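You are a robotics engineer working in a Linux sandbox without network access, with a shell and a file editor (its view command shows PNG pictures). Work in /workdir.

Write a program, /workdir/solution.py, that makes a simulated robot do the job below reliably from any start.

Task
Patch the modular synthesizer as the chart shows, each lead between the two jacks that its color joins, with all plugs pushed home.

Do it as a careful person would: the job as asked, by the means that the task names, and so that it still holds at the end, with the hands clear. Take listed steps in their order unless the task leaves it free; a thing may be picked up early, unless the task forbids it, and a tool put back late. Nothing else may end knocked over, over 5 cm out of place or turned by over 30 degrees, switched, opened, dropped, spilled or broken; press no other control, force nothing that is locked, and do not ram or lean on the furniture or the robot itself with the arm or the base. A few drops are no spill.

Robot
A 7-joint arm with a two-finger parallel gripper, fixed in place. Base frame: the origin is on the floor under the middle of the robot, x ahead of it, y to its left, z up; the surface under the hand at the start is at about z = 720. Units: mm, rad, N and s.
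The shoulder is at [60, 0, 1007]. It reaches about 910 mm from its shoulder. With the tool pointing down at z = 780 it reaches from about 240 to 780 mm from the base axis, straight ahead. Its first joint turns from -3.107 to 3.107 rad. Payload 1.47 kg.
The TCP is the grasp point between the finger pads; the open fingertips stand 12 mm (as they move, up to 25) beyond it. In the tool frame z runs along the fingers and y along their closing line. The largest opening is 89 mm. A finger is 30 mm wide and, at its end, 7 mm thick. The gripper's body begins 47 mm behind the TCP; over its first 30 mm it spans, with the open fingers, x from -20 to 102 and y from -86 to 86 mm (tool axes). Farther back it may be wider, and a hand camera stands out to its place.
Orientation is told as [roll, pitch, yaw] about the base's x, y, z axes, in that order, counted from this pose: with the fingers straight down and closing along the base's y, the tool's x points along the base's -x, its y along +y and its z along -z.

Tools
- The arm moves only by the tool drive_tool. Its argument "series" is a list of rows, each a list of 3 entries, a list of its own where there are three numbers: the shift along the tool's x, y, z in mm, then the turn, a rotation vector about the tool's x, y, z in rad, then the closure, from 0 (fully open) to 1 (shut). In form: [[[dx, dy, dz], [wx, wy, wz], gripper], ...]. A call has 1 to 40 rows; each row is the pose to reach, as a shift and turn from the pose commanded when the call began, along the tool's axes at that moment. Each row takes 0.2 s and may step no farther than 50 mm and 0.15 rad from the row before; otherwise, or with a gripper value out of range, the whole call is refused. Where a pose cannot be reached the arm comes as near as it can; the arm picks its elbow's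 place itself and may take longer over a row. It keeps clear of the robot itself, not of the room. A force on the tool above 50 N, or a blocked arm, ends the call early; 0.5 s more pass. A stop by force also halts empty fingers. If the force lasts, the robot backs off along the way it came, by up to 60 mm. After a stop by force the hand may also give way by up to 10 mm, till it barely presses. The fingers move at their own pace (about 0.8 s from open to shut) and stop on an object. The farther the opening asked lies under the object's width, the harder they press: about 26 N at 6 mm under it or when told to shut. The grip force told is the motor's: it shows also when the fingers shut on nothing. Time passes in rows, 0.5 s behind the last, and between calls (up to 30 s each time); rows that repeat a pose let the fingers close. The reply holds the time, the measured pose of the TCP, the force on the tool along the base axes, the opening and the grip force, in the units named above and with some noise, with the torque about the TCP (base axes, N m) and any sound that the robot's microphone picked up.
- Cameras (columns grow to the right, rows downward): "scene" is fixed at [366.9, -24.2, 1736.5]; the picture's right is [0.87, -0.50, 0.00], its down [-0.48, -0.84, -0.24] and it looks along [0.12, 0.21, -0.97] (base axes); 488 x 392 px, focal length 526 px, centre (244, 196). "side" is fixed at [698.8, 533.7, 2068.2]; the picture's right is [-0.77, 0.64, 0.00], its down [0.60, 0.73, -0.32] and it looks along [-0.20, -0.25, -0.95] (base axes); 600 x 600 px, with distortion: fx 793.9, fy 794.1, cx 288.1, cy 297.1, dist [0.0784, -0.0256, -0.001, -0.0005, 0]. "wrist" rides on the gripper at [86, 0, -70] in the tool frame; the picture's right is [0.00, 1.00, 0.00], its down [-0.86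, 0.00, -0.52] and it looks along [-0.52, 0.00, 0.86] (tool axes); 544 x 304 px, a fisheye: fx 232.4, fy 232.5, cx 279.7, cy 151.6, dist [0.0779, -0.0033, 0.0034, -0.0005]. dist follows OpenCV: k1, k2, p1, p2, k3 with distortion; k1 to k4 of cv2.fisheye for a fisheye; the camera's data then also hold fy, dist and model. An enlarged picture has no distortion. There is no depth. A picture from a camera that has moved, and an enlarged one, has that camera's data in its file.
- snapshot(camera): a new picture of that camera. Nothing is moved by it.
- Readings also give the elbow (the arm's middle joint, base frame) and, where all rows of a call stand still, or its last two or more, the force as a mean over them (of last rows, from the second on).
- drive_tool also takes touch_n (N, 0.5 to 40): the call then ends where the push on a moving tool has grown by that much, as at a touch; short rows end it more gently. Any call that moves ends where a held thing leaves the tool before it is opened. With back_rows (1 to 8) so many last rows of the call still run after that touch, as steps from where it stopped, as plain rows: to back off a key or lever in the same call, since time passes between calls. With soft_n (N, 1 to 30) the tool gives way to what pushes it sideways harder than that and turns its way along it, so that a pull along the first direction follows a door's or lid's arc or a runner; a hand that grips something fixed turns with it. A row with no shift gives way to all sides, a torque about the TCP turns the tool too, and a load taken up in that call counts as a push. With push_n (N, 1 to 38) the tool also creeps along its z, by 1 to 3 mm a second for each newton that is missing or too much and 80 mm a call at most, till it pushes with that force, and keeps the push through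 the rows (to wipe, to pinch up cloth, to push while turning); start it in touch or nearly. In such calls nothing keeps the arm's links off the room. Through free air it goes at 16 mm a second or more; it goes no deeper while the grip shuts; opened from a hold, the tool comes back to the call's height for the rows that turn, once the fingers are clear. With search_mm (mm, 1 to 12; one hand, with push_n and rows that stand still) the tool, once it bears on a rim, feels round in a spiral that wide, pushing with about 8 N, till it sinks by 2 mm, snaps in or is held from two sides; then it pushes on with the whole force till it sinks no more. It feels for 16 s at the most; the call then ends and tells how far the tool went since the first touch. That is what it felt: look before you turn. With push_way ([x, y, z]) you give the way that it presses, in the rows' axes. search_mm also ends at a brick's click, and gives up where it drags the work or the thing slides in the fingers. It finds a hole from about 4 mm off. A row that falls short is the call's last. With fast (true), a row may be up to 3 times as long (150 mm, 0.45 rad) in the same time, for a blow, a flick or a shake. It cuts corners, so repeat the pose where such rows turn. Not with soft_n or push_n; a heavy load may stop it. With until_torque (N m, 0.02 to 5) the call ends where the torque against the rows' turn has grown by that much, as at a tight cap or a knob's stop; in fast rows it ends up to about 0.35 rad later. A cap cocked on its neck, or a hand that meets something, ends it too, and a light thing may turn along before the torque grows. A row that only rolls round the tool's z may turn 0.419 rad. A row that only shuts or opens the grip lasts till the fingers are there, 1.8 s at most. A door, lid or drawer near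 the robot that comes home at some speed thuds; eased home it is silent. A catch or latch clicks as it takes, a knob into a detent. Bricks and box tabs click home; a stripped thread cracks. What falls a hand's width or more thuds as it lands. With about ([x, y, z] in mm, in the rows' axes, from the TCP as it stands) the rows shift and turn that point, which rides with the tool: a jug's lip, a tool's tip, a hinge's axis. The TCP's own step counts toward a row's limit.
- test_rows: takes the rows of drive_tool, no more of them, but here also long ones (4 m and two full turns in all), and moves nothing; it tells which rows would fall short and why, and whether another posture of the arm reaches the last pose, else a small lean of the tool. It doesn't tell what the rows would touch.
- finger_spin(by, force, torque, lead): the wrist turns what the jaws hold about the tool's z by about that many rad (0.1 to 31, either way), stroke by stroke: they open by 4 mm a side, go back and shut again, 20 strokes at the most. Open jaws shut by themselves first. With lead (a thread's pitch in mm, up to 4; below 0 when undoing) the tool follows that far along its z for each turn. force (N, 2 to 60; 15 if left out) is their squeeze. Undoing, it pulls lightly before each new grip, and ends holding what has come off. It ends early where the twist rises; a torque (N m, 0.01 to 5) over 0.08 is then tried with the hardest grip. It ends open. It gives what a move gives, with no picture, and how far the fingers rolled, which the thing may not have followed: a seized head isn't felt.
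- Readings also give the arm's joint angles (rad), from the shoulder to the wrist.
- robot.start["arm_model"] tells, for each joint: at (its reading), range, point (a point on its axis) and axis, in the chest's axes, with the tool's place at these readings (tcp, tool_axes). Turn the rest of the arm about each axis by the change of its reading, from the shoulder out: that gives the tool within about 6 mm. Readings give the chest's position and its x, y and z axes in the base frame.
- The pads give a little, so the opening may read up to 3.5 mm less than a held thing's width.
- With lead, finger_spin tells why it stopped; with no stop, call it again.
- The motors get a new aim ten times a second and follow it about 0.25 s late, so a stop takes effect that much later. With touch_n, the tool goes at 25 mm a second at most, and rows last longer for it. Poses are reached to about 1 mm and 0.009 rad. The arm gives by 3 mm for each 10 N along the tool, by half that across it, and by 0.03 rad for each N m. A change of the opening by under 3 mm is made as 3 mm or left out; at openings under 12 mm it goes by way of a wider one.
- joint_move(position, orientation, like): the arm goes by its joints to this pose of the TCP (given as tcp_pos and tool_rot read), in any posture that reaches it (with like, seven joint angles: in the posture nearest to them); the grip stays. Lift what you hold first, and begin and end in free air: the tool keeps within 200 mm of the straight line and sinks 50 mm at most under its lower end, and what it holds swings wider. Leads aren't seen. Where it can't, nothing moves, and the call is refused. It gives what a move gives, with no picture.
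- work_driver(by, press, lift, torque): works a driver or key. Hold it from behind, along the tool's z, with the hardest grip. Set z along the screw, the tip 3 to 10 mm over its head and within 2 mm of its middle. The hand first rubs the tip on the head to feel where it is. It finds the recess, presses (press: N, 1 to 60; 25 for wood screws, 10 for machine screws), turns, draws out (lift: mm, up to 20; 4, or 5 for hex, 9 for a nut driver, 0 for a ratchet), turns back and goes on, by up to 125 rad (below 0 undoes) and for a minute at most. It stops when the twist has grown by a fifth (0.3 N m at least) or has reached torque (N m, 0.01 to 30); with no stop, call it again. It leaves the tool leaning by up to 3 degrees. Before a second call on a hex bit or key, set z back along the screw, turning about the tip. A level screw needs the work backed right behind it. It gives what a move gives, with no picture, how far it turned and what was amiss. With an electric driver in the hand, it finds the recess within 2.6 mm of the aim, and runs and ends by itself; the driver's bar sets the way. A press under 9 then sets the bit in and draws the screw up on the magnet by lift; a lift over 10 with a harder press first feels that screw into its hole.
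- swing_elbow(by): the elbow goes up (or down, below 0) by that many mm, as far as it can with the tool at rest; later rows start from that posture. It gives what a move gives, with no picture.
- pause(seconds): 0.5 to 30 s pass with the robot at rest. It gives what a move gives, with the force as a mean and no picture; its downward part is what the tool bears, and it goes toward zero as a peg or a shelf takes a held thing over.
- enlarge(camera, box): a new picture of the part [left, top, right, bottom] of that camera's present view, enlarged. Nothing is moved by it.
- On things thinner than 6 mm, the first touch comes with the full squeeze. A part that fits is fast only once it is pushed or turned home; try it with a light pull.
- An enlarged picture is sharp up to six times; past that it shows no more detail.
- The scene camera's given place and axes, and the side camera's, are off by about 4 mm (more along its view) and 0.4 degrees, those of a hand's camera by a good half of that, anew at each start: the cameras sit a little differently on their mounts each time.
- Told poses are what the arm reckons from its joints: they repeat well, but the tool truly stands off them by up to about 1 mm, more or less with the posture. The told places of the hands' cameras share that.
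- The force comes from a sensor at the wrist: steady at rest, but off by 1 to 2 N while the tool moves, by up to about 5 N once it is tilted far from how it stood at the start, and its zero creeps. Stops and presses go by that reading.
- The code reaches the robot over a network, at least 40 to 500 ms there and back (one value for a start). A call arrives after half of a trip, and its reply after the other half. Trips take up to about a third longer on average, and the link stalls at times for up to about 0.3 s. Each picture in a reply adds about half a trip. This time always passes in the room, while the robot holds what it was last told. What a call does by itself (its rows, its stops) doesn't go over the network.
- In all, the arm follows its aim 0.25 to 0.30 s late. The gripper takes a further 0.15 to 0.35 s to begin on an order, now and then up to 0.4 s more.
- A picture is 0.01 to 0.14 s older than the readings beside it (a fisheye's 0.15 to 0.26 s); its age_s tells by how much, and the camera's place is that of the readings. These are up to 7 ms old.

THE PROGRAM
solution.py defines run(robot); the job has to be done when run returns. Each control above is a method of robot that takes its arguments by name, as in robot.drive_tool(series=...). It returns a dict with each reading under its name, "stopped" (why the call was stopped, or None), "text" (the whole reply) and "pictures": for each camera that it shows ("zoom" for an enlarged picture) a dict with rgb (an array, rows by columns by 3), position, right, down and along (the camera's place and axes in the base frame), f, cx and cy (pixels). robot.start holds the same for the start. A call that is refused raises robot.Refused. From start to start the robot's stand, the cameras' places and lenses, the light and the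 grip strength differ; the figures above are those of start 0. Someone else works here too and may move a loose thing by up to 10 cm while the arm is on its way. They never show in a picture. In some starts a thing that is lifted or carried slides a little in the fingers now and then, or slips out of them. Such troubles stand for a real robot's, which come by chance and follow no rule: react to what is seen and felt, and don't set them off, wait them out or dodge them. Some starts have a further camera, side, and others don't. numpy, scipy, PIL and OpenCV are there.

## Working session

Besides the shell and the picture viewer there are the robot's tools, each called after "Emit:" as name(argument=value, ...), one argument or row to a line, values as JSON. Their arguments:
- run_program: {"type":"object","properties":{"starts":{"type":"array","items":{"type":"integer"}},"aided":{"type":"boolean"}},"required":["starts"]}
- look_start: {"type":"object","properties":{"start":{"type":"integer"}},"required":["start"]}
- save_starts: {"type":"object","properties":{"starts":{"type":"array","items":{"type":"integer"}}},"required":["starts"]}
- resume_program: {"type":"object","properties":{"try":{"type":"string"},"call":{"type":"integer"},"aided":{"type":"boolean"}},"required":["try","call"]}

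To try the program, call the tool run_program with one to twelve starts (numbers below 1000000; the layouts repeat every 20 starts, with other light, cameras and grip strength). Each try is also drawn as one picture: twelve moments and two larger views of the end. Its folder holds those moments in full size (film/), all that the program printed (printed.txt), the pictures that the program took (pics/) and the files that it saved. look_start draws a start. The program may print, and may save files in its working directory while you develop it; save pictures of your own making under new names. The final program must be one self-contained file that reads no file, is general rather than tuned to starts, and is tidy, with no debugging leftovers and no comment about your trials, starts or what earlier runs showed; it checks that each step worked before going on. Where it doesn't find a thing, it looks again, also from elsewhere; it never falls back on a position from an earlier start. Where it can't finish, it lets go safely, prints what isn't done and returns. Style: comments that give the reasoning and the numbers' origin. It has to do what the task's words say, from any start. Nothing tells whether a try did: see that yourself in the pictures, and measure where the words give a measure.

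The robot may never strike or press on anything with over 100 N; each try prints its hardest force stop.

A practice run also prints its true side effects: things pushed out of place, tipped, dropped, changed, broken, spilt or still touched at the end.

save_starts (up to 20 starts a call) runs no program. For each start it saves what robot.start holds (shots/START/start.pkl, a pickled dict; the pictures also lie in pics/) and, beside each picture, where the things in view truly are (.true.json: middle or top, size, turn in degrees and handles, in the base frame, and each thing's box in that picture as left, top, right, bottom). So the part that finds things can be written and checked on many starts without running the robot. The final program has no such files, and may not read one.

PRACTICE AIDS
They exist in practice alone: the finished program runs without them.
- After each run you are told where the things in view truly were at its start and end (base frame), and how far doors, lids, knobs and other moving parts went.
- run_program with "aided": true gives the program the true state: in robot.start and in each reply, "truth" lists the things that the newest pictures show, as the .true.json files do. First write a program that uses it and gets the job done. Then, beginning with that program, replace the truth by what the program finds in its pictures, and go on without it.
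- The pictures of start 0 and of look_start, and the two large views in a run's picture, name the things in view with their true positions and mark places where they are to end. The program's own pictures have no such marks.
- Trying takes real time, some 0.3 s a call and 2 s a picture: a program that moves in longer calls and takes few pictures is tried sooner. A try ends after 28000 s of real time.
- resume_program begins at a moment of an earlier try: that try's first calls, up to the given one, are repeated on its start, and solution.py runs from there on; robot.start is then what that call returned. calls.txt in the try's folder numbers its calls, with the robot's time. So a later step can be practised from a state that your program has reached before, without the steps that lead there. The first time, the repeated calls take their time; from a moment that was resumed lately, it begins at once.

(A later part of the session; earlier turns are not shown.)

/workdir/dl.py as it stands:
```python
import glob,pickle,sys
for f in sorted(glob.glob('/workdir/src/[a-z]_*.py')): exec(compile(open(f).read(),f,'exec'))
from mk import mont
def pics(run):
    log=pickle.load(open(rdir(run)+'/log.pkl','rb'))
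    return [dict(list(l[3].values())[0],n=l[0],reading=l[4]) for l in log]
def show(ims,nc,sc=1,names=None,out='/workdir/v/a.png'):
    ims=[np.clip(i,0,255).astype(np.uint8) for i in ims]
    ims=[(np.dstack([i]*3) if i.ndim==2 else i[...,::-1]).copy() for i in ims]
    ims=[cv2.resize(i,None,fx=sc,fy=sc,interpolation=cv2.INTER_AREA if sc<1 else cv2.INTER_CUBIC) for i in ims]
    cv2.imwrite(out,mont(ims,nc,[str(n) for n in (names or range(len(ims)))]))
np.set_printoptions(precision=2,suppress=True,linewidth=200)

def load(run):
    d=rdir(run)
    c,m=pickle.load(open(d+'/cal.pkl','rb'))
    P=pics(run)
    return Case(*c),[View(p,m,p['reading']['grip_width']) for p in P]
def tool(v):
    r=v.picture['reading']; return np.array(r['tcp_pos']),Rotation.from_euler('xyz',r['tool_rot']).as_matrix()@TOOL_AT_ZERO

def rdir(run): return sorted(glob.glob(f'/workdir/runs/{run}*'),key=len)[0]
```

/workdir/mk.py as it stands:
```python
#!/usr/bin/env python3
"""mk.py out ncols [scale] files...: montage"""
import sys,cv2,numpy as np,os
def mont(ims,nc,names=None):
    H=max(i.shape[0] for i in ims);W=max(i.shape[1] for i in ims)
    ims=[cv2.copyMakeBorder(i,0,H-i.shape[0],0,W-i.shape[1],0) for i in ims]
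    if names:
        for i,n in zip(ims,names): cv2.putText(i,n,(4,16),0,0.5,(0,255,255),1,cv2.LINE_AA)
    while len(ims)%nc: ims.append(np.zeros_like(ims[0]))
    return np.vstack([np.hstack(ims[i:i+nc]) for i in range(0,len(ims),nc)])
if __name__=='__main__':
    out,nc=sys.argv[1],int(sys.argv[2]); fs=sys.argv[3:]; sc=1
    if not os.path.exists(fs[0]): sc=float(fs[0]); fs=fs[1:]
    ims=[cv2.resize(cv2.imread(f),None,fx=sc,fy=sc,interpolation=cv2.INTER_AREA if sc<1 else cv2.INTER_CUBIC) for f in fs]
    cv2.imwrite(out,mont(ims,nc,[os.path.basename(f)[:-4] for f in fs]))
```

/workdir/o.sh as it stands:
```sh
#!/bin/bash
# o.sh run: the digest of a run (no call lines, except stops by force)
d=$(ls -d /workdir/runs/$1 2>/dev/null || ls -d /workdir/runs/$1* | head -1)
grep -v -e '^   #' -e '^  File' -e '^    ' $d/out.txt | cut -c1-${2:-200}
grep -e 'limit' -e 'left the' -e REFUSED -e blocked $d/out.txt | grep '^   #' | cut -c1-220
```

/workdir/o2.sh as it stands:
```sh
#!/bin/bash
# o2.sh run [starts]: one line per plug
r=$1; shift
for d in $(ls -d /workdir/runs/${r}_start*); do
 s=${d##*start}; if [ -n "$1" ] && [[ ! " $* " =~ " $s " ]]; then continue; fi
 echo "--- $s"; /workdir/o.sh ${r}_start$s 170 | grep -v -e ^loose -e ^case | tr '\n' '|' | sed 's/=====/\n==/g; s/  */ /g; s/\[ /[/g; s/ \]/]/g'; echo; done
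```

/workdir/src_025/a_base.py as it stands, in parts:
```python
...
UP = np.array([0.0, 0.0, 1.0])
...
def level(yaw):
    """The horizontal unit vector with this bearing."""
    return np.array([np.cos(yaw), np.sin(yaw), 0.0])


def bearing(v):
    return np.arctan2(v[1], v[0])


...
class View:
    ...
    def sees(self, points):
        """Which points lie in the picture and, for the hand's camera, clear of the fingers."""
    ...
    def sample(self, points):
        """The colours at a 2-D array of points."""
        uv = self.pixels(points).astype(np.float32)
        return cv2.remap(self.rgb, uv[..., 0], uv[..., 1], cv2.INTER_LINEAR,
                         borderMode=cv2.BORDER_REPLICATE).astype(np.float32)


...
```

```bash
cd /workdir; ./o2.sh 026 | sed 's/close \[[^|]*|ground[^|]*|T picked[^|]*|//; s/miss[^|]*|//g' | cut -c1-520
```

```text
--- 0

== red (1, 1)|T swung (0.2,13.8) 26|seen (array([0.3, 13.1]), np.float64(24.2))|yaw -110 bend -117|T hover (0.2,13.6) 26|seen (array([0.1, 13.5]), np.float64(25.8))|touch [-0.9 -0.2 -4.2] 24.7|soft [-1.1 -0.3 -12.9] 24.4|deep [-1.2 -0. -17.8] 24.6|T in (-0.2,13.4) 26|in [-1.3 -0. -17.8] 24.8|boot 6.8|T boot 799.0 1|push 8 11.0 6.8 |push 22 -0.8 7.2 snap|leave None snap|T home 786.0 1|
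== red (0, 1)|T swung (0.2,13.5) 24|seen (array([0.2, 13.1]), np.float64(23.2))|yaw -110 bend 66|T hover (0.0,13.3) 24|seen (array([-0.1, 13.2]), np.float64(24.1))|touch [-0.6 -0.2 -11.6] 23.4|deep [-1. -0. -18.3] 23.4|T in (-0.1,13.8) 24|in [-0.9 -0. -18.3] 23.3|boot 6.8|T boot 798.0 0|push 8 12.1 6.8 |push 22 5.5 6.8 |push 30 -0.7 7.2 snap|leave None snap|T home 786.0 1|
== yellow (2, 1)|T swung (0.9,13.1) 28|seen (array([0.6, 13.3]), np.float64(27.4))|yaw -90 bend 96|T hover (0.1,13.2) 28|seen (array([0.2, 13.6]), np.float64(27.7))|touch [-1. -0.4 -7.5] 27.4|soft [-1.2 -0.4 -15.8] 27.6|deep [-1.2 -0.5 -19.4] 27.8|T in (0.6,13.7) 28|in [-1.2 -0.4 -19.4] 28.0|boot 7.2|T boot 797.0 0|push 8 9.3 7.2 |push 22 -2.1 7.2 snap|leave None snap|T home 786.0 1|
== yellow (0, 0)|T swung (-0.3,13.4) 26|seen (array([0.3, 13.3]), np.float64(26.0))|yaw -70 bend 85|T hover (-0.9,14.0) 25|seen (array([-0.3, 13.4]), np.float64(26.5))|touch [-0.3 -0.5 -7.2] 26.0|soft [-0.2 -0.5 -17.5] 26.1|deep [-0.2 -0.7 -19.8] 26.1|T in (-0.9,13.9) 26|in [-0.2 -0.7 -19.8] 26.1|boot 7.6|T boot 797.0 1|push 8 8.4 7.6 |push 22 -2.1 7.6 snap|leave None snap|T home 786.0 1|
== green (3, 1)|T swung (0.2,13.4) 25|seen (array([0.5, 12.6]), np.float64(22.2))|yaw -120 bend -127|T hover (0.1,13.0) 25|seen (array([-0.2, 12.8]), np.float64(24.2))|touch [-1.4 -0.3 -5.7] 22.1|soft [-1.4 -0.1 -11.7] 22.3|deep [-1.6 -0.2 -15.9] 22.6|deep [-1.6 -0.3 -18.8] 23.1|T in (0.5,13.7) 24|in [-1.3 -0.3 -18.9] 22.5|boot 7.2|T boot 798.0 1|push 8 8.6 7.2 |push 22 -2.4 7.6 snap|leave None snap|T home 786.0 1|
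== green (1, 0)|T swung (0.8,13.2) 24|seen (array([0.4, 12.7]), np.float64(22.1))|yaw -110 bend 46|T hover (0.0,13.5) 25|seen (array([-0.1, 12.8]), np.float64(24.6))|touch [-0.8 -0.3 -2.1] 21.9|soft [-1.9 -0.2 -10.6] 22.3|deep [-2. -0.1 -12.6] 22.7|deep [-2. -0.2 -17.5] 23.0|T in (-0.0,13.2) 25|in [-1.7 -0.1 -17.5] 22.6|boot 7.2|T boot 799.0 1|push 8 9.9 7.2 |push 22 -2.4 7.2 snap|leave None snap|T home 786.0 1|
== white (4, 1)|T swung (-0.2,13.1) 24|seen (array([0.2, 12.8]), np.float64(23.4))|yaw 50 bend -3|T hover (0.3,13.3) 24|seen (array([0.9, 12.8]), np.float64(26.9))|touch [-0.9 -0.1 -6.2] 23.4|soft [-0.9 0. -13.5] 23.3|deep [-1. -0.1 -18.2] 23.4|T in (0.4,13.4) 24|in [-1. -0.2 -18.2] 23.5|boot 7.6|T boot 798.0 1|push 8 9.3 7.6 |push 22 -1.8 7.6 snap|leave None snap|T home 786.0 0|TROUBLE the arm fell short of its aim|TROUBLE the arm fell short of its aim|Traceback (most recent call last):|<run_path>.Trouble: the arm
--- 1

== red (1, 1)|T swung (0.9,13.7) 27|seen (array([0.9, 14.3]), np.float64(25.5))|yaw -100 bend -107|T hover (1.2,13.9) 27|seen (array([0.3, 14.3]), np.float64(26.8))|touch [-1.5 0. -6.3] 25.8|soft [-1.6 0.1 -12.5] 26.0|deep [-1.3 -0. -18.] 26.1|T in (0.9,13.7) 27|in [-1.3 0. -18.1] 25.9|boot 7.3|T boot 799.0 1|push 8 10.9 7.3 |push 22 8.3 7.6 |push 30 -2.0 7.6 snap|leave None snap|T home 786.0 1|
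== red (0, 1)|T swung (-0.6,13.6) 27|seen (array([0.1, 13.8]), np.float64(26.0))|yaw -90 bend 84|T hover (-0.3,13.3) 27|seen (array([-0.5, 13.6]), np.float64(27.6))|touch [-0.4 -0.3 -6.] 26.1|soft [-0.6 -0.5 -12.4] 26.3|deep [-0.6 -0.5 -16.7] 26.3|T in (-0.3,13.9) 27|in [-0.4 -0.5 -16.7] 26.3|boot 6.8|T boot 800.0 0|push 8 13.4 6.8 |push 22 10.6 6.8 |push 30 -0.1 7.3 snap|leave None snap|T home 786.0 1|
== yellow (2, 1)|T swung (0.3,13.1) 25|seen (array([0.6, 13.3]), np.float64(24.5))|yaw -70 bend 116|T hover (0.6,13.1) 25|seen (array([-0.1, 13.1]), np.float64(24.9))|touch [-0.6 -0.3 -9.9] 24.2|deep [-0.7 -0.3 -19.9] 24.4|T in (0.6,12.9) 25|in [-0.7 -0.2 -19.9] 24.5|boot 7.6|T boot 797.0 1|push 8 9.3 7.6 |push 22 -1.5 7.6 snap|leave None snap|T home 786.0 1|
== yellow (0, 0)|T swung (-0.4,12.9) 24|seen (array([0.3, 13.1]), np.float64(23.7))|yaw -60 bend 95|T hover (-0.6,13.4) 28|seen (array([-0.7, 13.4]), np.float64(28.4))|touch [0.3 -0.2 -1.6] 23.9|soft [-1.3 -0.9 -10.1] 24.0|deep [-1. -1. -11.7] 24.4|deep [-1.2 -0.8 -13.4] 25.0|deep [1. -1. -18.1] 28.2|T in (0.4,13.5) 27|in [1.1 -1.1 -18.1] 28.1|boot 7.3|T boot 798.0 1|push 8 11.8 7.3 |push 22 -0.1 7.3 snap|leave None snap|T home 786.0 1|
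== green (3, 1)|T swung (0.7,12.8) 27|seen (array([0.5, 13.3]), np.float64(25.1))|yaw -110 bend -116|T hover (0.7,13.7) 27|seen (array([0.1, 13.6]), np.float64(26.3))|touch [-1.1 -0.1 -3.5] 25.4|soft [-1.6 0. -13.2] 25.3|deep [-1.5 -0.2 -17.4] 25.5|T in (0.4,13.3) 27|in [-1.6 -0.1 -17.5] 25.7|boot 7.3|T boot 799.0 1|push 8 11.4 7.3 |push 22 -1.0 7.3 snap|leave None snap|T home 786.0 1|
== green (1, 0)|T swung (0.6,14.0) 24|seen (array([0.6, 13.5]), np.float64(20.9))|yaw -100 bend 56|T hover (-0.2,13.4) 24|seen (array([-0. , 13.8]), np.float64(24.1))|touch [-1.3 -0. -4.1] 21.3|soft [-1.3 0. -11.3] 20.9|deep [-1.4 -0.1 -12.6] 21.2|deep [-0.9 -0.1 -18.3] 22.0|T in (0.1,13.9) 23|in [-0.7 -0.1 -18.3] 21.6|boot 8.1|T boot 798.0 1|push 8 8.7 8.1 |push 22 -2.2 7.6 snap|leave None snap|T home 786.0 1|
== white (4, 1)|T swung (-0.5,13.5) 23|seen (array([-0.1, 13.1]), np.float64(22.9))|yaw 50 bend -2|T hover (-0.8,13.2) 24|seen (array([-0.8, 13.4]), np.float64(24.6))|touch [-0.2 -0.4 -6.8] 23.1|soft [-0.1 -0.5 -13.1] 23.1|deep [-0. -0.4 -18.6] 23.1|T in (-0.8,13.3) 23|in [-0.1 -0.5 -18.6] 23.2|boot 6.8|T boot 798.0 0|push 8 12.2 6.8 |push 22 0.6 6.8 snap|leave None snap|T home 786.0 0|TROUBLE the arm fell short of its aim|TROUBLE the arm fell short of its aim|Traceback (most recent call last):|<run_path>.Trouble: 
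--- 2

== red (1, 1)|T swung (0.9,13.6) 27|seen (array([0.8, 14.4]), np.float64(26.3))|yaw -100 bend -107|T hover (1.0,13.9) 27|seen (array([0.3, 14.3]), np.float64(27.0))|touch [-0.2 0.1 -12.1] 26.5|deep [-0.4 0.1 -19.2] 26.6|T in (1.2,14.0) 27|in [-0.4 0.2 -19.3] 26.7|boot 7.1|T boot 797.0 1|push 8 11.4 7.1 |push 22 0.1 7.1 snap|leave None snap|T home 786.0 1|
== red (0, 1)|T swung (-0.4,13.6) 26|seen (array([0.2, 14.1]), np.float64(25.9))|yaw -100 bend 74|T hover (0.2,13.4) 27|seen (array([-0.2, 14.3]), np.float64(27.3))|touch [-0.2 0.6 -10.8] 26.2|deep [-0.3 0.5 -17.4] 26.2|T in (0.5,13.7) 27|in [-0.4 0.6 -17.5] 26.0|boot 6.8|T boot 799.0 0|push 8 13.6 6.8 |push 22 1.0 6.8 snap|leave None snap|T home 786.0 1|
== yellow (2, 1)|T swung (1.1,13.3) 27|seen (array([0.9, 13.9]), np.float64(26.7))|yaw -70 bend 116|T hover (0.8,13.7) 28|seen (array([-0. , 13.8]), np.float64(27.1))|touch [-0.8 -0.3 -11.1] 27.1|deep [-0.7 -0.1 -12.7] 27.1|deep [-0.5 -0.2 -19.1] 27.4|T in (1.3,13.7) 27|in [-0.5 -0.1 -19.1] 27.3|boot 8.0|T boot 797.0 0|push 8 9.3 8.0 |push 22 7.9 8.0 |push 30 -2.1 7.7 snap|leave None snap|T home 786.0 1|
== yellow (0, 0)|T swung (0.3,13.8) 23|seen (array([0.4, 14.]), np.float64(22.9))|yaw -60 bend 95|T hover (0.2,13.5) 24|seen (array([-0.3, 13.7]), np.float64(24.2))|touch [0.3 0.6 -10.9] 23.1|deep [0.2 0.4 -12.9] 23.1|deep [0.4 0.5 -19.5] 23.7|T in (0.0,13.8) 23|in [0.4 0.4 -19.5] 23.5|boot 8.0|T boot 797.0 1|push 8 9.5 8.0 |push 22 -2.0 8.0 snap|leave None snap|T home 786.0 1|
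== green (3, 1)|T swung (0.7,12.7) 26|seen (array([1. , 13.9]), np.float64(24.5))|yaw -110 bend -117|T hover (1.3,13.7) 26|seen (array([0.4, 13.8]), np.float64(25.6))|touch [-1.1 -0.1 -3.4] 24.6|soft [-1.6 -0.3 -11.] 24.8|deep [-1.7 -0.5 -15.2] 25.3|deep [-1.5 -0.5 -19.9] 25.9|T in (1.7,12.9) 27|in [-1.4 -0.6 -19.8] 25.6|boot 7.7|T boot 797.0 1|push 8 9.5 7.7 |push 22 -1.2 7.7 snap|leave None snap|T home 786.0 1|
== green (1, 0)|T swung (0.9,13.0) 24|seen (array([0.9, 13.7]), np.float64(22.9))|yaw -100 bend 56|T hover (0.9,13.6) 25|seen (array([0.2, 13.8]), np.float64(24.5))|touch [-1. 0.2 -6.7] 22.7|soft [-1.2 0.4 -10.5] 22.9|deep [-1.2 0.2 -11.2] 23.0|deep [-1.3 0.1 -17.7] 23.6|T in (0.6,13.2) 24|in [-1.2 0.1 -17.7] 23.4|boot 7.1|T boot 799.0 1|push 8 13.4 7.1 |push 22 11.1 7.1 |push 30 0.2 7.1 snap|leave None snap|T home 786.0 1|
== white (4, 1)|T swung (-1.3,13.3) 23|seen (array([0. , 13.8]), np.float64(23.1))|yaw -10 bend -62|T hover (-1.1,13.3) 23|seen (array([-0.3, 13.4]), np.float64(24.4))|touch [0. 0.4 -2.6] 23.1|soft [-0.5 -0.8 -9.9] 23.4|deep [-0.5 -1.1 -18.1] 23.7|T in (-0.6,13.2) 24|in [-0.5 -1. -18.1] 23.6|boot 7.1|T boot 799.0 1|push 8 13.1 7.1 |push 22 0.1 7.1 snap|leave None snap|T home 786.0 1|
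== white (3, 0)|T swung (0.3,14.4) 25|seen (array([0.6, 14.4]), np.float64(24.8))|yaw -110 bend 28|T hover (0.4,14.4) 26|seen (array([-0.1, 14.6]), np.float64(25.9))|touch [0.1 -0.1 -7.6] 24.7|soft [-0.2 -0.3 -11.8] 24.9|deep [-0.2 -0.2 -14.7] 25.0|deep [-0.4 -0.3 -19.2] 25.4|T in (0.2,14.5) 25|in [-0.3 -0.3 -19.3] 25.2|boot 7.7|T boot 797.0 1|push 8 10.1 7.7 |push 22 8.8 7.7 |push 30 -1.1 7.7 snap|leave None snap|T home 786.0 1|
== blue (2, 0)|T swung (0.4,13.8) 24|seen (array([0.5, 13.7]), np.float64(23.7))|yaw -70 bend 107|T hover (-0.1,13.1) 25|seen (array([-0. , 13.9]), np.float64(24.7))|touch [-0.4 -0.3 -10.6] 24.0|deep [-0.5 -0.2 -12.3] 24.1|deep [-0.5 -0.4 -18.9] 24.6|T in (0.1,13.0) 24|in [-0.5 -0.3 -19.] 24.5|boot 7.7|T boot 798.0 1|push 8 9.3 7.7 |push 22 7.9 7.7 |push 30 -2.1 7.7 snap|leave None snap|T home 786.0 0|
== blue (4, 0)|T swung (-0.1,13.2) 26|seen (array([0.4, 14.1]), np.float64(25.2))|yaw -80 bend -77|T hover (0.2,13.7) 26|seen (array([0.2, 14.3]), np.float64(24.9))|touch [0.1 -0.2 -11.3] 25.3|deep [-0.1 -0.1 -16.5] 25.5|T in (0.6,13.7) 26|in [-0.1 -0.2 -16.5] 25.7|boot 8.0|T boot 800.0 1|push 8 10.6 8.0 |push 22 -0.7 8.0 snap|leave None snap|T home 786.0 1|
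--- 9

== red (1, 1)|T swung (0.2,14.0) 28|seen (array([0.6, 13.9]), np.float64(27.0))|yaw -110 bend -117|T hover (0.3,13.7) 28|seen (array([0.6, 13.9]), np.float64(27.8))|touch [-1.4 -0.4 -5.9] 27.2|soft [-1.5 -0.3 -12.2] 27.2|deep [-1.5 -0.4 -17.7] 27.3|T in (0.6,13.7) 28|in [-1.5 -0.4 -17.7] 27.2|boot 6.7|T boot 799.0 1|push 8 13.5 6.7 |push 22 10.7 6.7 |push 30 0.0 6.7 snap|leave None snap|T home 786.0 1|
== red (0, 1)|T swung (-0.4,12.9) 25|seen (array([0.2, 12.9]), np.float64(23.1))|yaw -100 bend 75|T hover (-0.6,13.1) 25|seen (array([-0. , 13.2]), np.float64(24.6))|touch [-1.3 0.5 -5.4] 23.4|soft [-1.5 0.5 -12.4] 23.3|deep [-1.3 0.5 -17.3] 23.5|T in (-0.8,13.7) 25|in [-1.3 0.4 -17.2] 23.7|boot 6.3|T boot 799.0 1|push 8 12.4 6.3 |push 22 1.2 6.7 snap|leave None snap|T home 786.0 1|
== yellow (2, 1)|T swung (0.1,13.7) 23|seen (array([0.2, 13.2]), np.float64(23.8))|yaw -80 bend 106|T hover (-0.3,13.3) 23|seen (array([0.1, 13.2]), np.float64(22.9))|touch [-0.2 -0.4 -12.7] 23.7|deep [-0.4 -0.1 -19.8] 23.9|T in (-0.2,13.1) 23|in [-0.5 -0.1 -19.8] 23.8|boot 7.0|T boot 797.0 1|push 8 10.4 7.0 |push 22 -0.6 7.0 snap|leave None snap|T home 786.0 1|
== yellow (0, 0)|T swung (-0.6,13.4) 25|seen (array([0.1, 13.1]), np.float64(25.0))|yaw -70 bend 85|T hover (-0.5,13.9) 25|seen (array([-0.1, 13.2]), np.float64(25.2))|touch [-0.6 0.3 -11.2] 25.4|deep [-0.7 0.3 -18.7] 25.6|T in (-0.2,13.1) 24|in [-0.8 0.3 -18.7] 25.5|boot 6.7|T boot 798.0 1|push 8 11.8 6.7 |push 22 0.0 7.0 snap|leave None snap|T home 786.0 1|
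== green (3, 1)|T swung (-0.1,13.7) 23|seen (array([0.3, 13.]), np.float64(21.0))|yaw -120 bend -127|T hover (-0.8,13.4) 23|seen (array([-0. , 13.7]), np.float64(24.0))|touch [-0.5 -0.2 -2.] 21.0|soft [-1.5 -0.3 -9.3] 20.9|deep [-1.4 -0.5 -11.4] 21.1|deep [-1.3 -0.6 -16.2] 21.6|T in (-0.6,13.6) 24|in [-1.4 -0.6 -16.3] 21.7|boot 6.3|T boot 800.0 1|push 8 14.1 6.3 |push 22 1.0 6.3 snap|leave None snap|T home 786.0 1|
== green (1, 0)|T swung (-0.1,13.3) 24|seen (array([0.4, 13.2]), np.float64(21.8))|yaw -110 bend 46|T hover (-0.5,13.3) 24|seen (array([0.1, 13.4]), np.float64(22.9))|touch [-0.8 -0.5 -2.4] 21.9|soft [-1.6 -0.2 -9.8] 22.0|deep [-1.4 -0.5 -15.9] 22.1|deep [-1.6 -0.2 -19.7] 22.8|T in (-0.7,13.6) 23|in [-1.7 -0.2 -19.6] 23.4|boot 7.8|T boot 797.0 1|push 8 8.9 7.8 |push 22 0.9 7.8 |push 30 0.7 7.8 |push 38 0.6 7.8 |leave None |T home 790.0 1|TROUBLE the green plug did not snap into jack (1, 0)|
== white (4, 1)|T swung (-1.0,14.2) 25|seen (array([0.2, 13.5]), np.float64(24.7))|yaw 50 bend -3|T hover (-1.0,13.6) 25|seen (array([-2.3, 14.7]), np.float64(25.6))|touch [0.6 -0.3 -7.] 24.7|soft [0.8 -0. -12.1] 24.7|deep [0.9 -0. -18.3] 24.7|T in (-0.7,14.2) 26|in [0.9 0. -18.3] 24.7|boot 6.7|T boot 798.0 1|push 8 12.8 6.7 |push 22 0.9 6.7 snap|leave None snap|T home 786.0 1|TROUBLE the arm fell short of its aim|TROUBLE the arm fell short of its aim|Traceback (most recent call last):|<run_path>.Trouble: the arm f
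```

View /workdir/runs/026_start2/film.png

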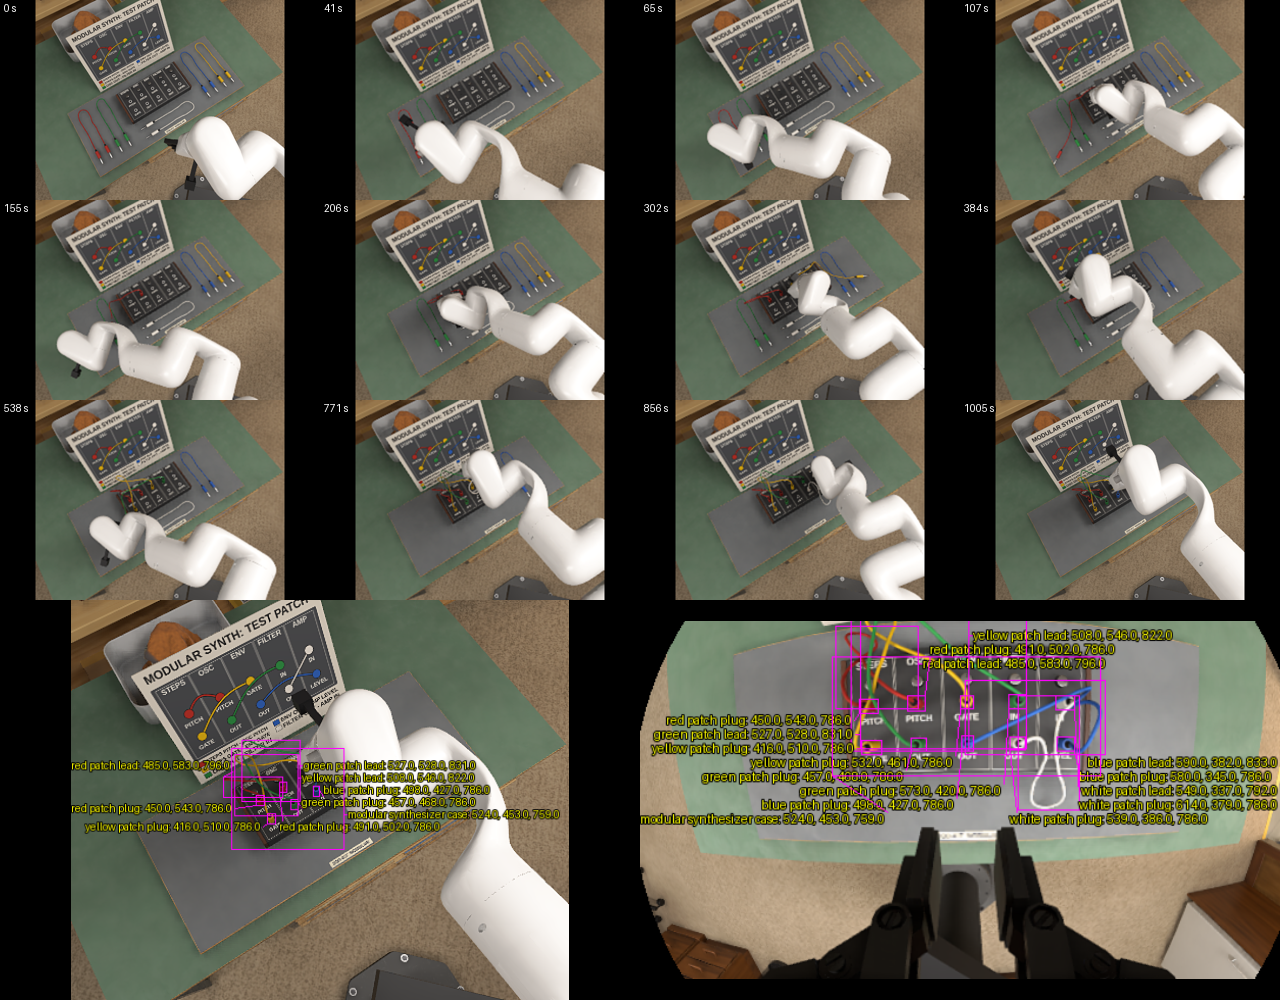

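```bash
cd /workdir && cat > ov.py <<'E'
# ov.py run starts idx: overview pictures
exec(open('/workdir/dl.py').read())
run=sys.argv[1]; starts=sys.argv[2].split(','); idx=[int(i) for i in sys.argv[3].split(',')]
ims=[];names=[]
for s in starts:
    c,V=load(f'{run}_start{s}')
    O=[v for v in V if v.picture['reading']['label']=='overview']
    for i in idx:
        ims.append(O[i].rgb[:300] if i<len(O) else np.zeros((300,544,3))); names.append(f'{s}:{i}')
show(ims,len(idx) if len(idx)>1 else 3,float(sys.argv[4]) if len(sys.argv)>4 else 0.7,names)
E
python3 ov.py 026 0,1,2,9 2,3,4,6 0.62; grep -n -B3 -A3 "fell short" runs/026_start0/out.txt | head -12 | cut -c1-200
```

```text
547-   #364 enlarge pic92 _dev
548-T home 786.0 0
549-   #365 move n=5  t=654.5 p=[136.2  35.5  84.1] F=[ 1.1  0.7 -1.2] w=24.3 q=[ 0.3  1.2 -0.1  0.5  0.2  2.   0.2]  
550:TROUBLE the arm fell short of its aim
551-   #366 shift n=3  t=655.7 p=[136.2  35.5  84.2] F=[ 1.2  0.4 -1.1] w=24.3 q=[ 0.3  1.2 -0.1  0.5  0.2  2.   0.2]  
552-   #367 move n=4  t=656.5 p=[135.   33.7 103.5] F=[ 1.2  0.4 -0.8] w=24.3 q=[0.3 1.2 0.  0.4 0.1 2.  0.2]  
553:TROUBLE the arm fell short of its aim
554-   #368 shift n=3  t=657.7 p=[134.8  33.8 103.4] F=[ 1.   0.6 -1.1] w=24.3 q=[0.3 1.2 0.  0.4 0.1 2.  0.2]  
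555-   #369 move n=4  t=658.5 p=[134.1  31.9 113.1] F=[ 1.2  0.5 -1.3] w=24.3 q=[0.3 1.2 0.  0.4 0.1 2.1 0.2]  
556-Traceback (most recent call last):
--
564-    self.hand.move(self.route(self.hand.pose)[0])
```

View /workdir/v/a.png

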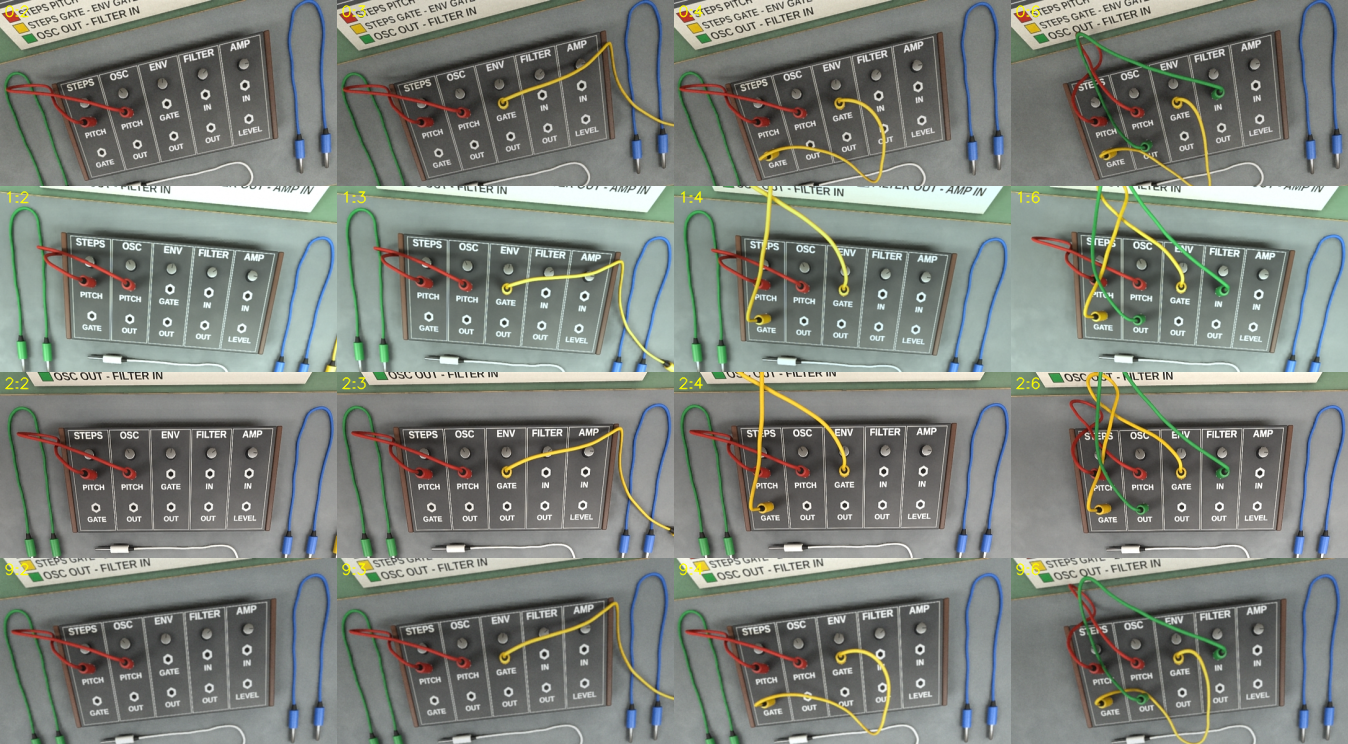

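```bash
cd /workdir && ls -l --time-style=full-iso runs/026_start*/printed.txt runs/026_start2/solution.py solution.py | cut -c30-; nproc; cat > /tmp/a.py <<'E'
exec(open('/workdir/dl.py').read())
c,V=load('026_start9')
L=[v for v in V if v.picture['reading']['label'] in('hover green','in green','boot green','home green')][4:]
c,V=load('026_start2')
O=[v for v in V if v.picture['reading']['label']=='overview'][7:]
show([v.rgb for v in L+O],4,0.62)
E
python3 /tmp/a.py
```

```text
1 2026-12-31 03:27:41.302823433 +0000 runs/026_start0/printed.txt
1 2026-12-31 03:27:39.582823370 +0000 runs/026_start1/printed.txt
0 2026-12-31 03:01:16.165175919 +0000 runs/026_start2/printed.txt
0 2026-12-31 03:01:15.865663727 +0000 runs/026_start2/solution.py
1 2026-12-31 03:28:02.314824201 +0000 runs/026_start9/printed.txt
0 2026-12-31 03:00:42.742204231 +0000 solution.py
2
```

View /workdir/v/a.png

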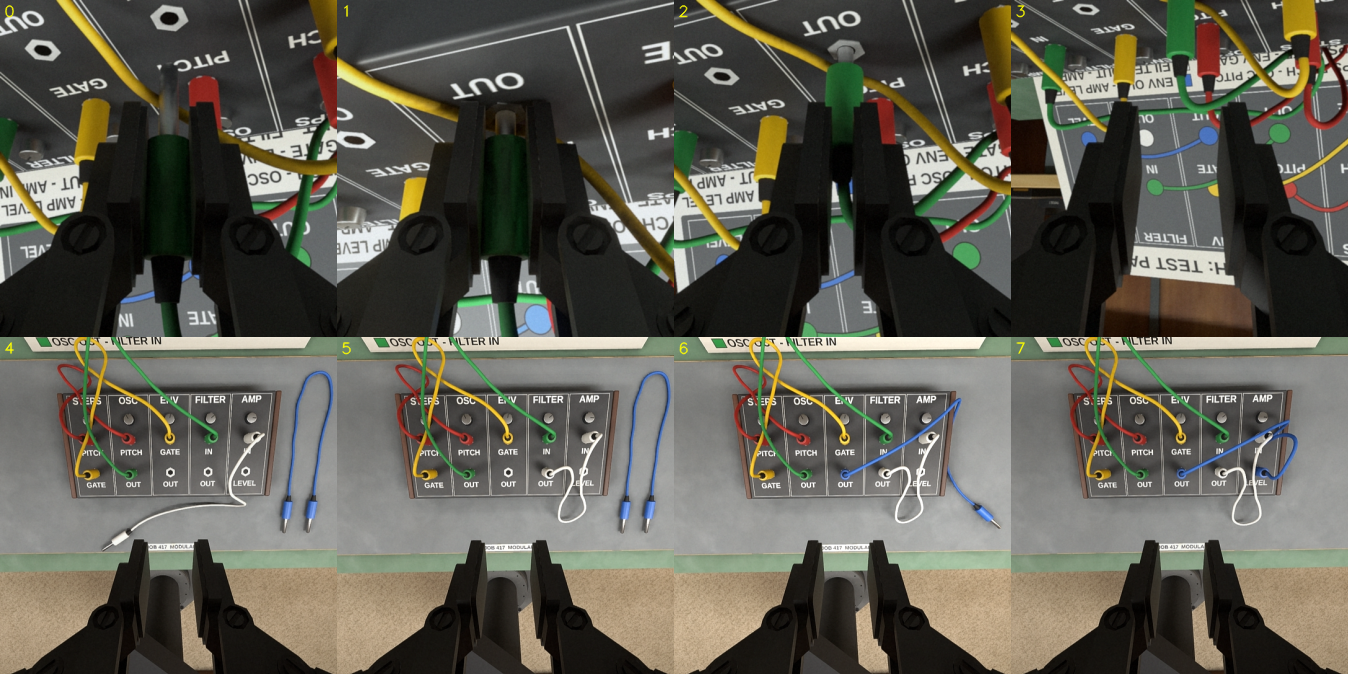

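```bash
cd /workdir && cp -r src src_026 && cat > /tmp/a.py <<'E'
exec(open('/workdir/dl.py').read())
def standing_height(view, colour, jack):
    near = level(bearing(view.position - jack)); across=np.cross(UP,near)
    zs = np.arange(-12, 76, 0.5)
    def strip(radius, half):
        pts = jack + radius*near + zs[:,None,None]*UP + np.linspace(-half,half,7)[:,None]*across
        return view.sample(pts), view.sees(pts)
    return zs, strip(6.5,4), strip(4.2,2)
ims=[]
c,V=load('026_start2')
for v in V:
    l=v.picture['reading']['label']
    if l.startswith('home'): ims.append(v.rgb)
show(ims,5,0.5)
E
python3 /tmp/a.py; sed -n 505,548p runs/026_start0/out.txt | cut -c1-150
```

```text
   #338 shift n=2  t=601.1 p=[-184.5  -55.7   -4. ] F=[ 1.   0.  -1.5] w=13.7 q=[ 1.   0.3 -0.2  2.3  0.7  0.6 -2.1]  
   #339 shift n=5  t=602.7 p=[-168.7  -55.8   38.6] F=[ 0.8  0.3 -2. ] w=13.7 q=[ 1.   0.2 -0.2  2.3  0.6  0.7 -2. ]  
   #340 enlarge pic85 _dev
T swung (-0.2,13.1) 24
   #341 enlarge pic86 look_at_held
seen (array([ 0.2, 12.8]), np.float64(23.4))
   #342 test None
yaw 50 bend -3
   #343 move n=24 {'touch_n': 4} t=611.5 p=[-100.9  -38.1  135. ] F=[ 0.8  0.6 -1.5] w=13.7 q=[ 0.9  0.3 -0.3  1.8  0.2  1.4  0.4]  
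   #344 move n=10 {'touch_n': 4} t=621.3 p=[119.1  16.2 135.1] F=[ 1.2 -0.1 -1.5] w=13.7 q=[ 0.5  0.8 -0.3  1.1  0.3  1.7  0.1]  
   #345 snapshot pic87 carry
case [0.1 0.8]
   #346 move n=5 {'touch_n': 4} t=624.8 p=[118.9  14.7  72.6] F=[ 1.1  0.2 -1.3] w=13.7 q=[ 0.6  0.8 -0.4  1.2  0.3  1.6  0.1]  
   #347 enlarge pic88 _dev
T hover (0.3,13.3) 24
   #348 enlarge pic89 look_at_held
seen (array([ 0.9, 12.8]), np.float64(26.9))
   #349 move n=3  t=626.2 p=[119.2  15.5  55.4] F=[ 0.9  0.2 -1.3] w=13.7 q=[ 0.6  0.8 -0.4  1.2  0.3  1.5  0.1]  
   #350 shift n=22 {'touch_n': 3} t=630.0 p=[118.6  15.1  41.6] F=[ 0.3  0.2 -1.3] w=13.7 q=[ 0.6  0.8 -0.4  1.3  0.3  1.5  0.1]  stopped in row 16: t
touch [-0.9 -0.1 -6.2] 23.4
   #351 shift n=6 {'push_n': 6, 'soft_n': 1, 'push_way': [0.3976920080098123, -0.001835036723677172, 0.917517138480446]} t=631.8 p=[118.6  15.   34.3]
soft [ -0.9   0.  -13.5] 23.3
   #352 shift n=9 {'push_n': 8, 'soft_n': 1, 'push_way': [0.3958561759023843, 0.0018366238195159663, 0.9183106853417783]} t=634.2 p=[118.6  14.9  29.6
deep [ -1.   -0.1 -18.2] 23.4
   #353 shift n=5 {'push_n': 2, 'soft_n': 1, 'push_way': [0.39677429034322703, 0.0018358311895120914, 0.9179143708682593]} t=635.8 p=[118.7  14.9  29.
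   #354 enlarge pic90 _dev
T in (0.4,13.4) 24
in [ -1.   -0.2 -18.2] 23.5
   #355 shift n=3  t=637.9 p=[118.7  14.9  29.6] F=[ 0.9  0.4 -1. ] w=25.1 q=[ 0.6  0.9 -0.4  1.3  0.3  1.5  0.1]  
   #356 move n=6  t=639.7 p=[126.9  25.6  64.1] F=[ 1.   0.6 -1.6] w=25.1 q=[ 0.5  0.9 -0.3  1.   0.3  1.7  0.1]  
   #357 shift n=3  t=641.5 p=[126.9  25.6  64. ] F=[ 1.1  0.4 -1.6] w=7.6 q=[ 0.5  0.9 -0.3  1.   0.3  1.7  0.1]  
boot 7.6
   #358 enlarge pic91 _dev
T boot 798.0 1
   #359 shift n=11 {'push_n': 8, 'soft_n': 1, 'push_way': [0.43226223951274684, -0.0045087209385516885, 0.9017366731629158]} t=644.4 p=[128.   26.8  6
push 8 9.3 7.6 
   #360 shift n=11 {'push_n': 22, 'soft_n': 1, 'push_way': [0.4493163986508889, -0.0008933725470738237, 0.8933722492829557]} t=647.2 p=[128.1  26.8  5
push 22 -1.8 7.6 snap
   #361 shift n=9 {'push_n': 2, 'soft_n': 1, 'push_way': [0.484682372748824, -0.0017493792927052165, 0.8746884800994352]} t=649.6 p=[128.1  26.9  50.5
   #362 shift n=3  t=651.4 p=[127.6  26.6  47.9] F=[ 1.4  0.5 -0.4] w=24.3 q=[ 0.5  1.1 -0.3  0.8  0.3  1.8  0.1]  
   #363 shift n=14 {'touch_n': 3} t=653.4 p=[136.5  37.2  74. ] F=[ 1.3  0.2 -1.4] w=24.3 q=[ 0.4  1.2 -0.2  0.4  0.3  2.   0.2]  
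leave None snap
   #364 enlarge pic92 _dev
T home 786.0 0
```

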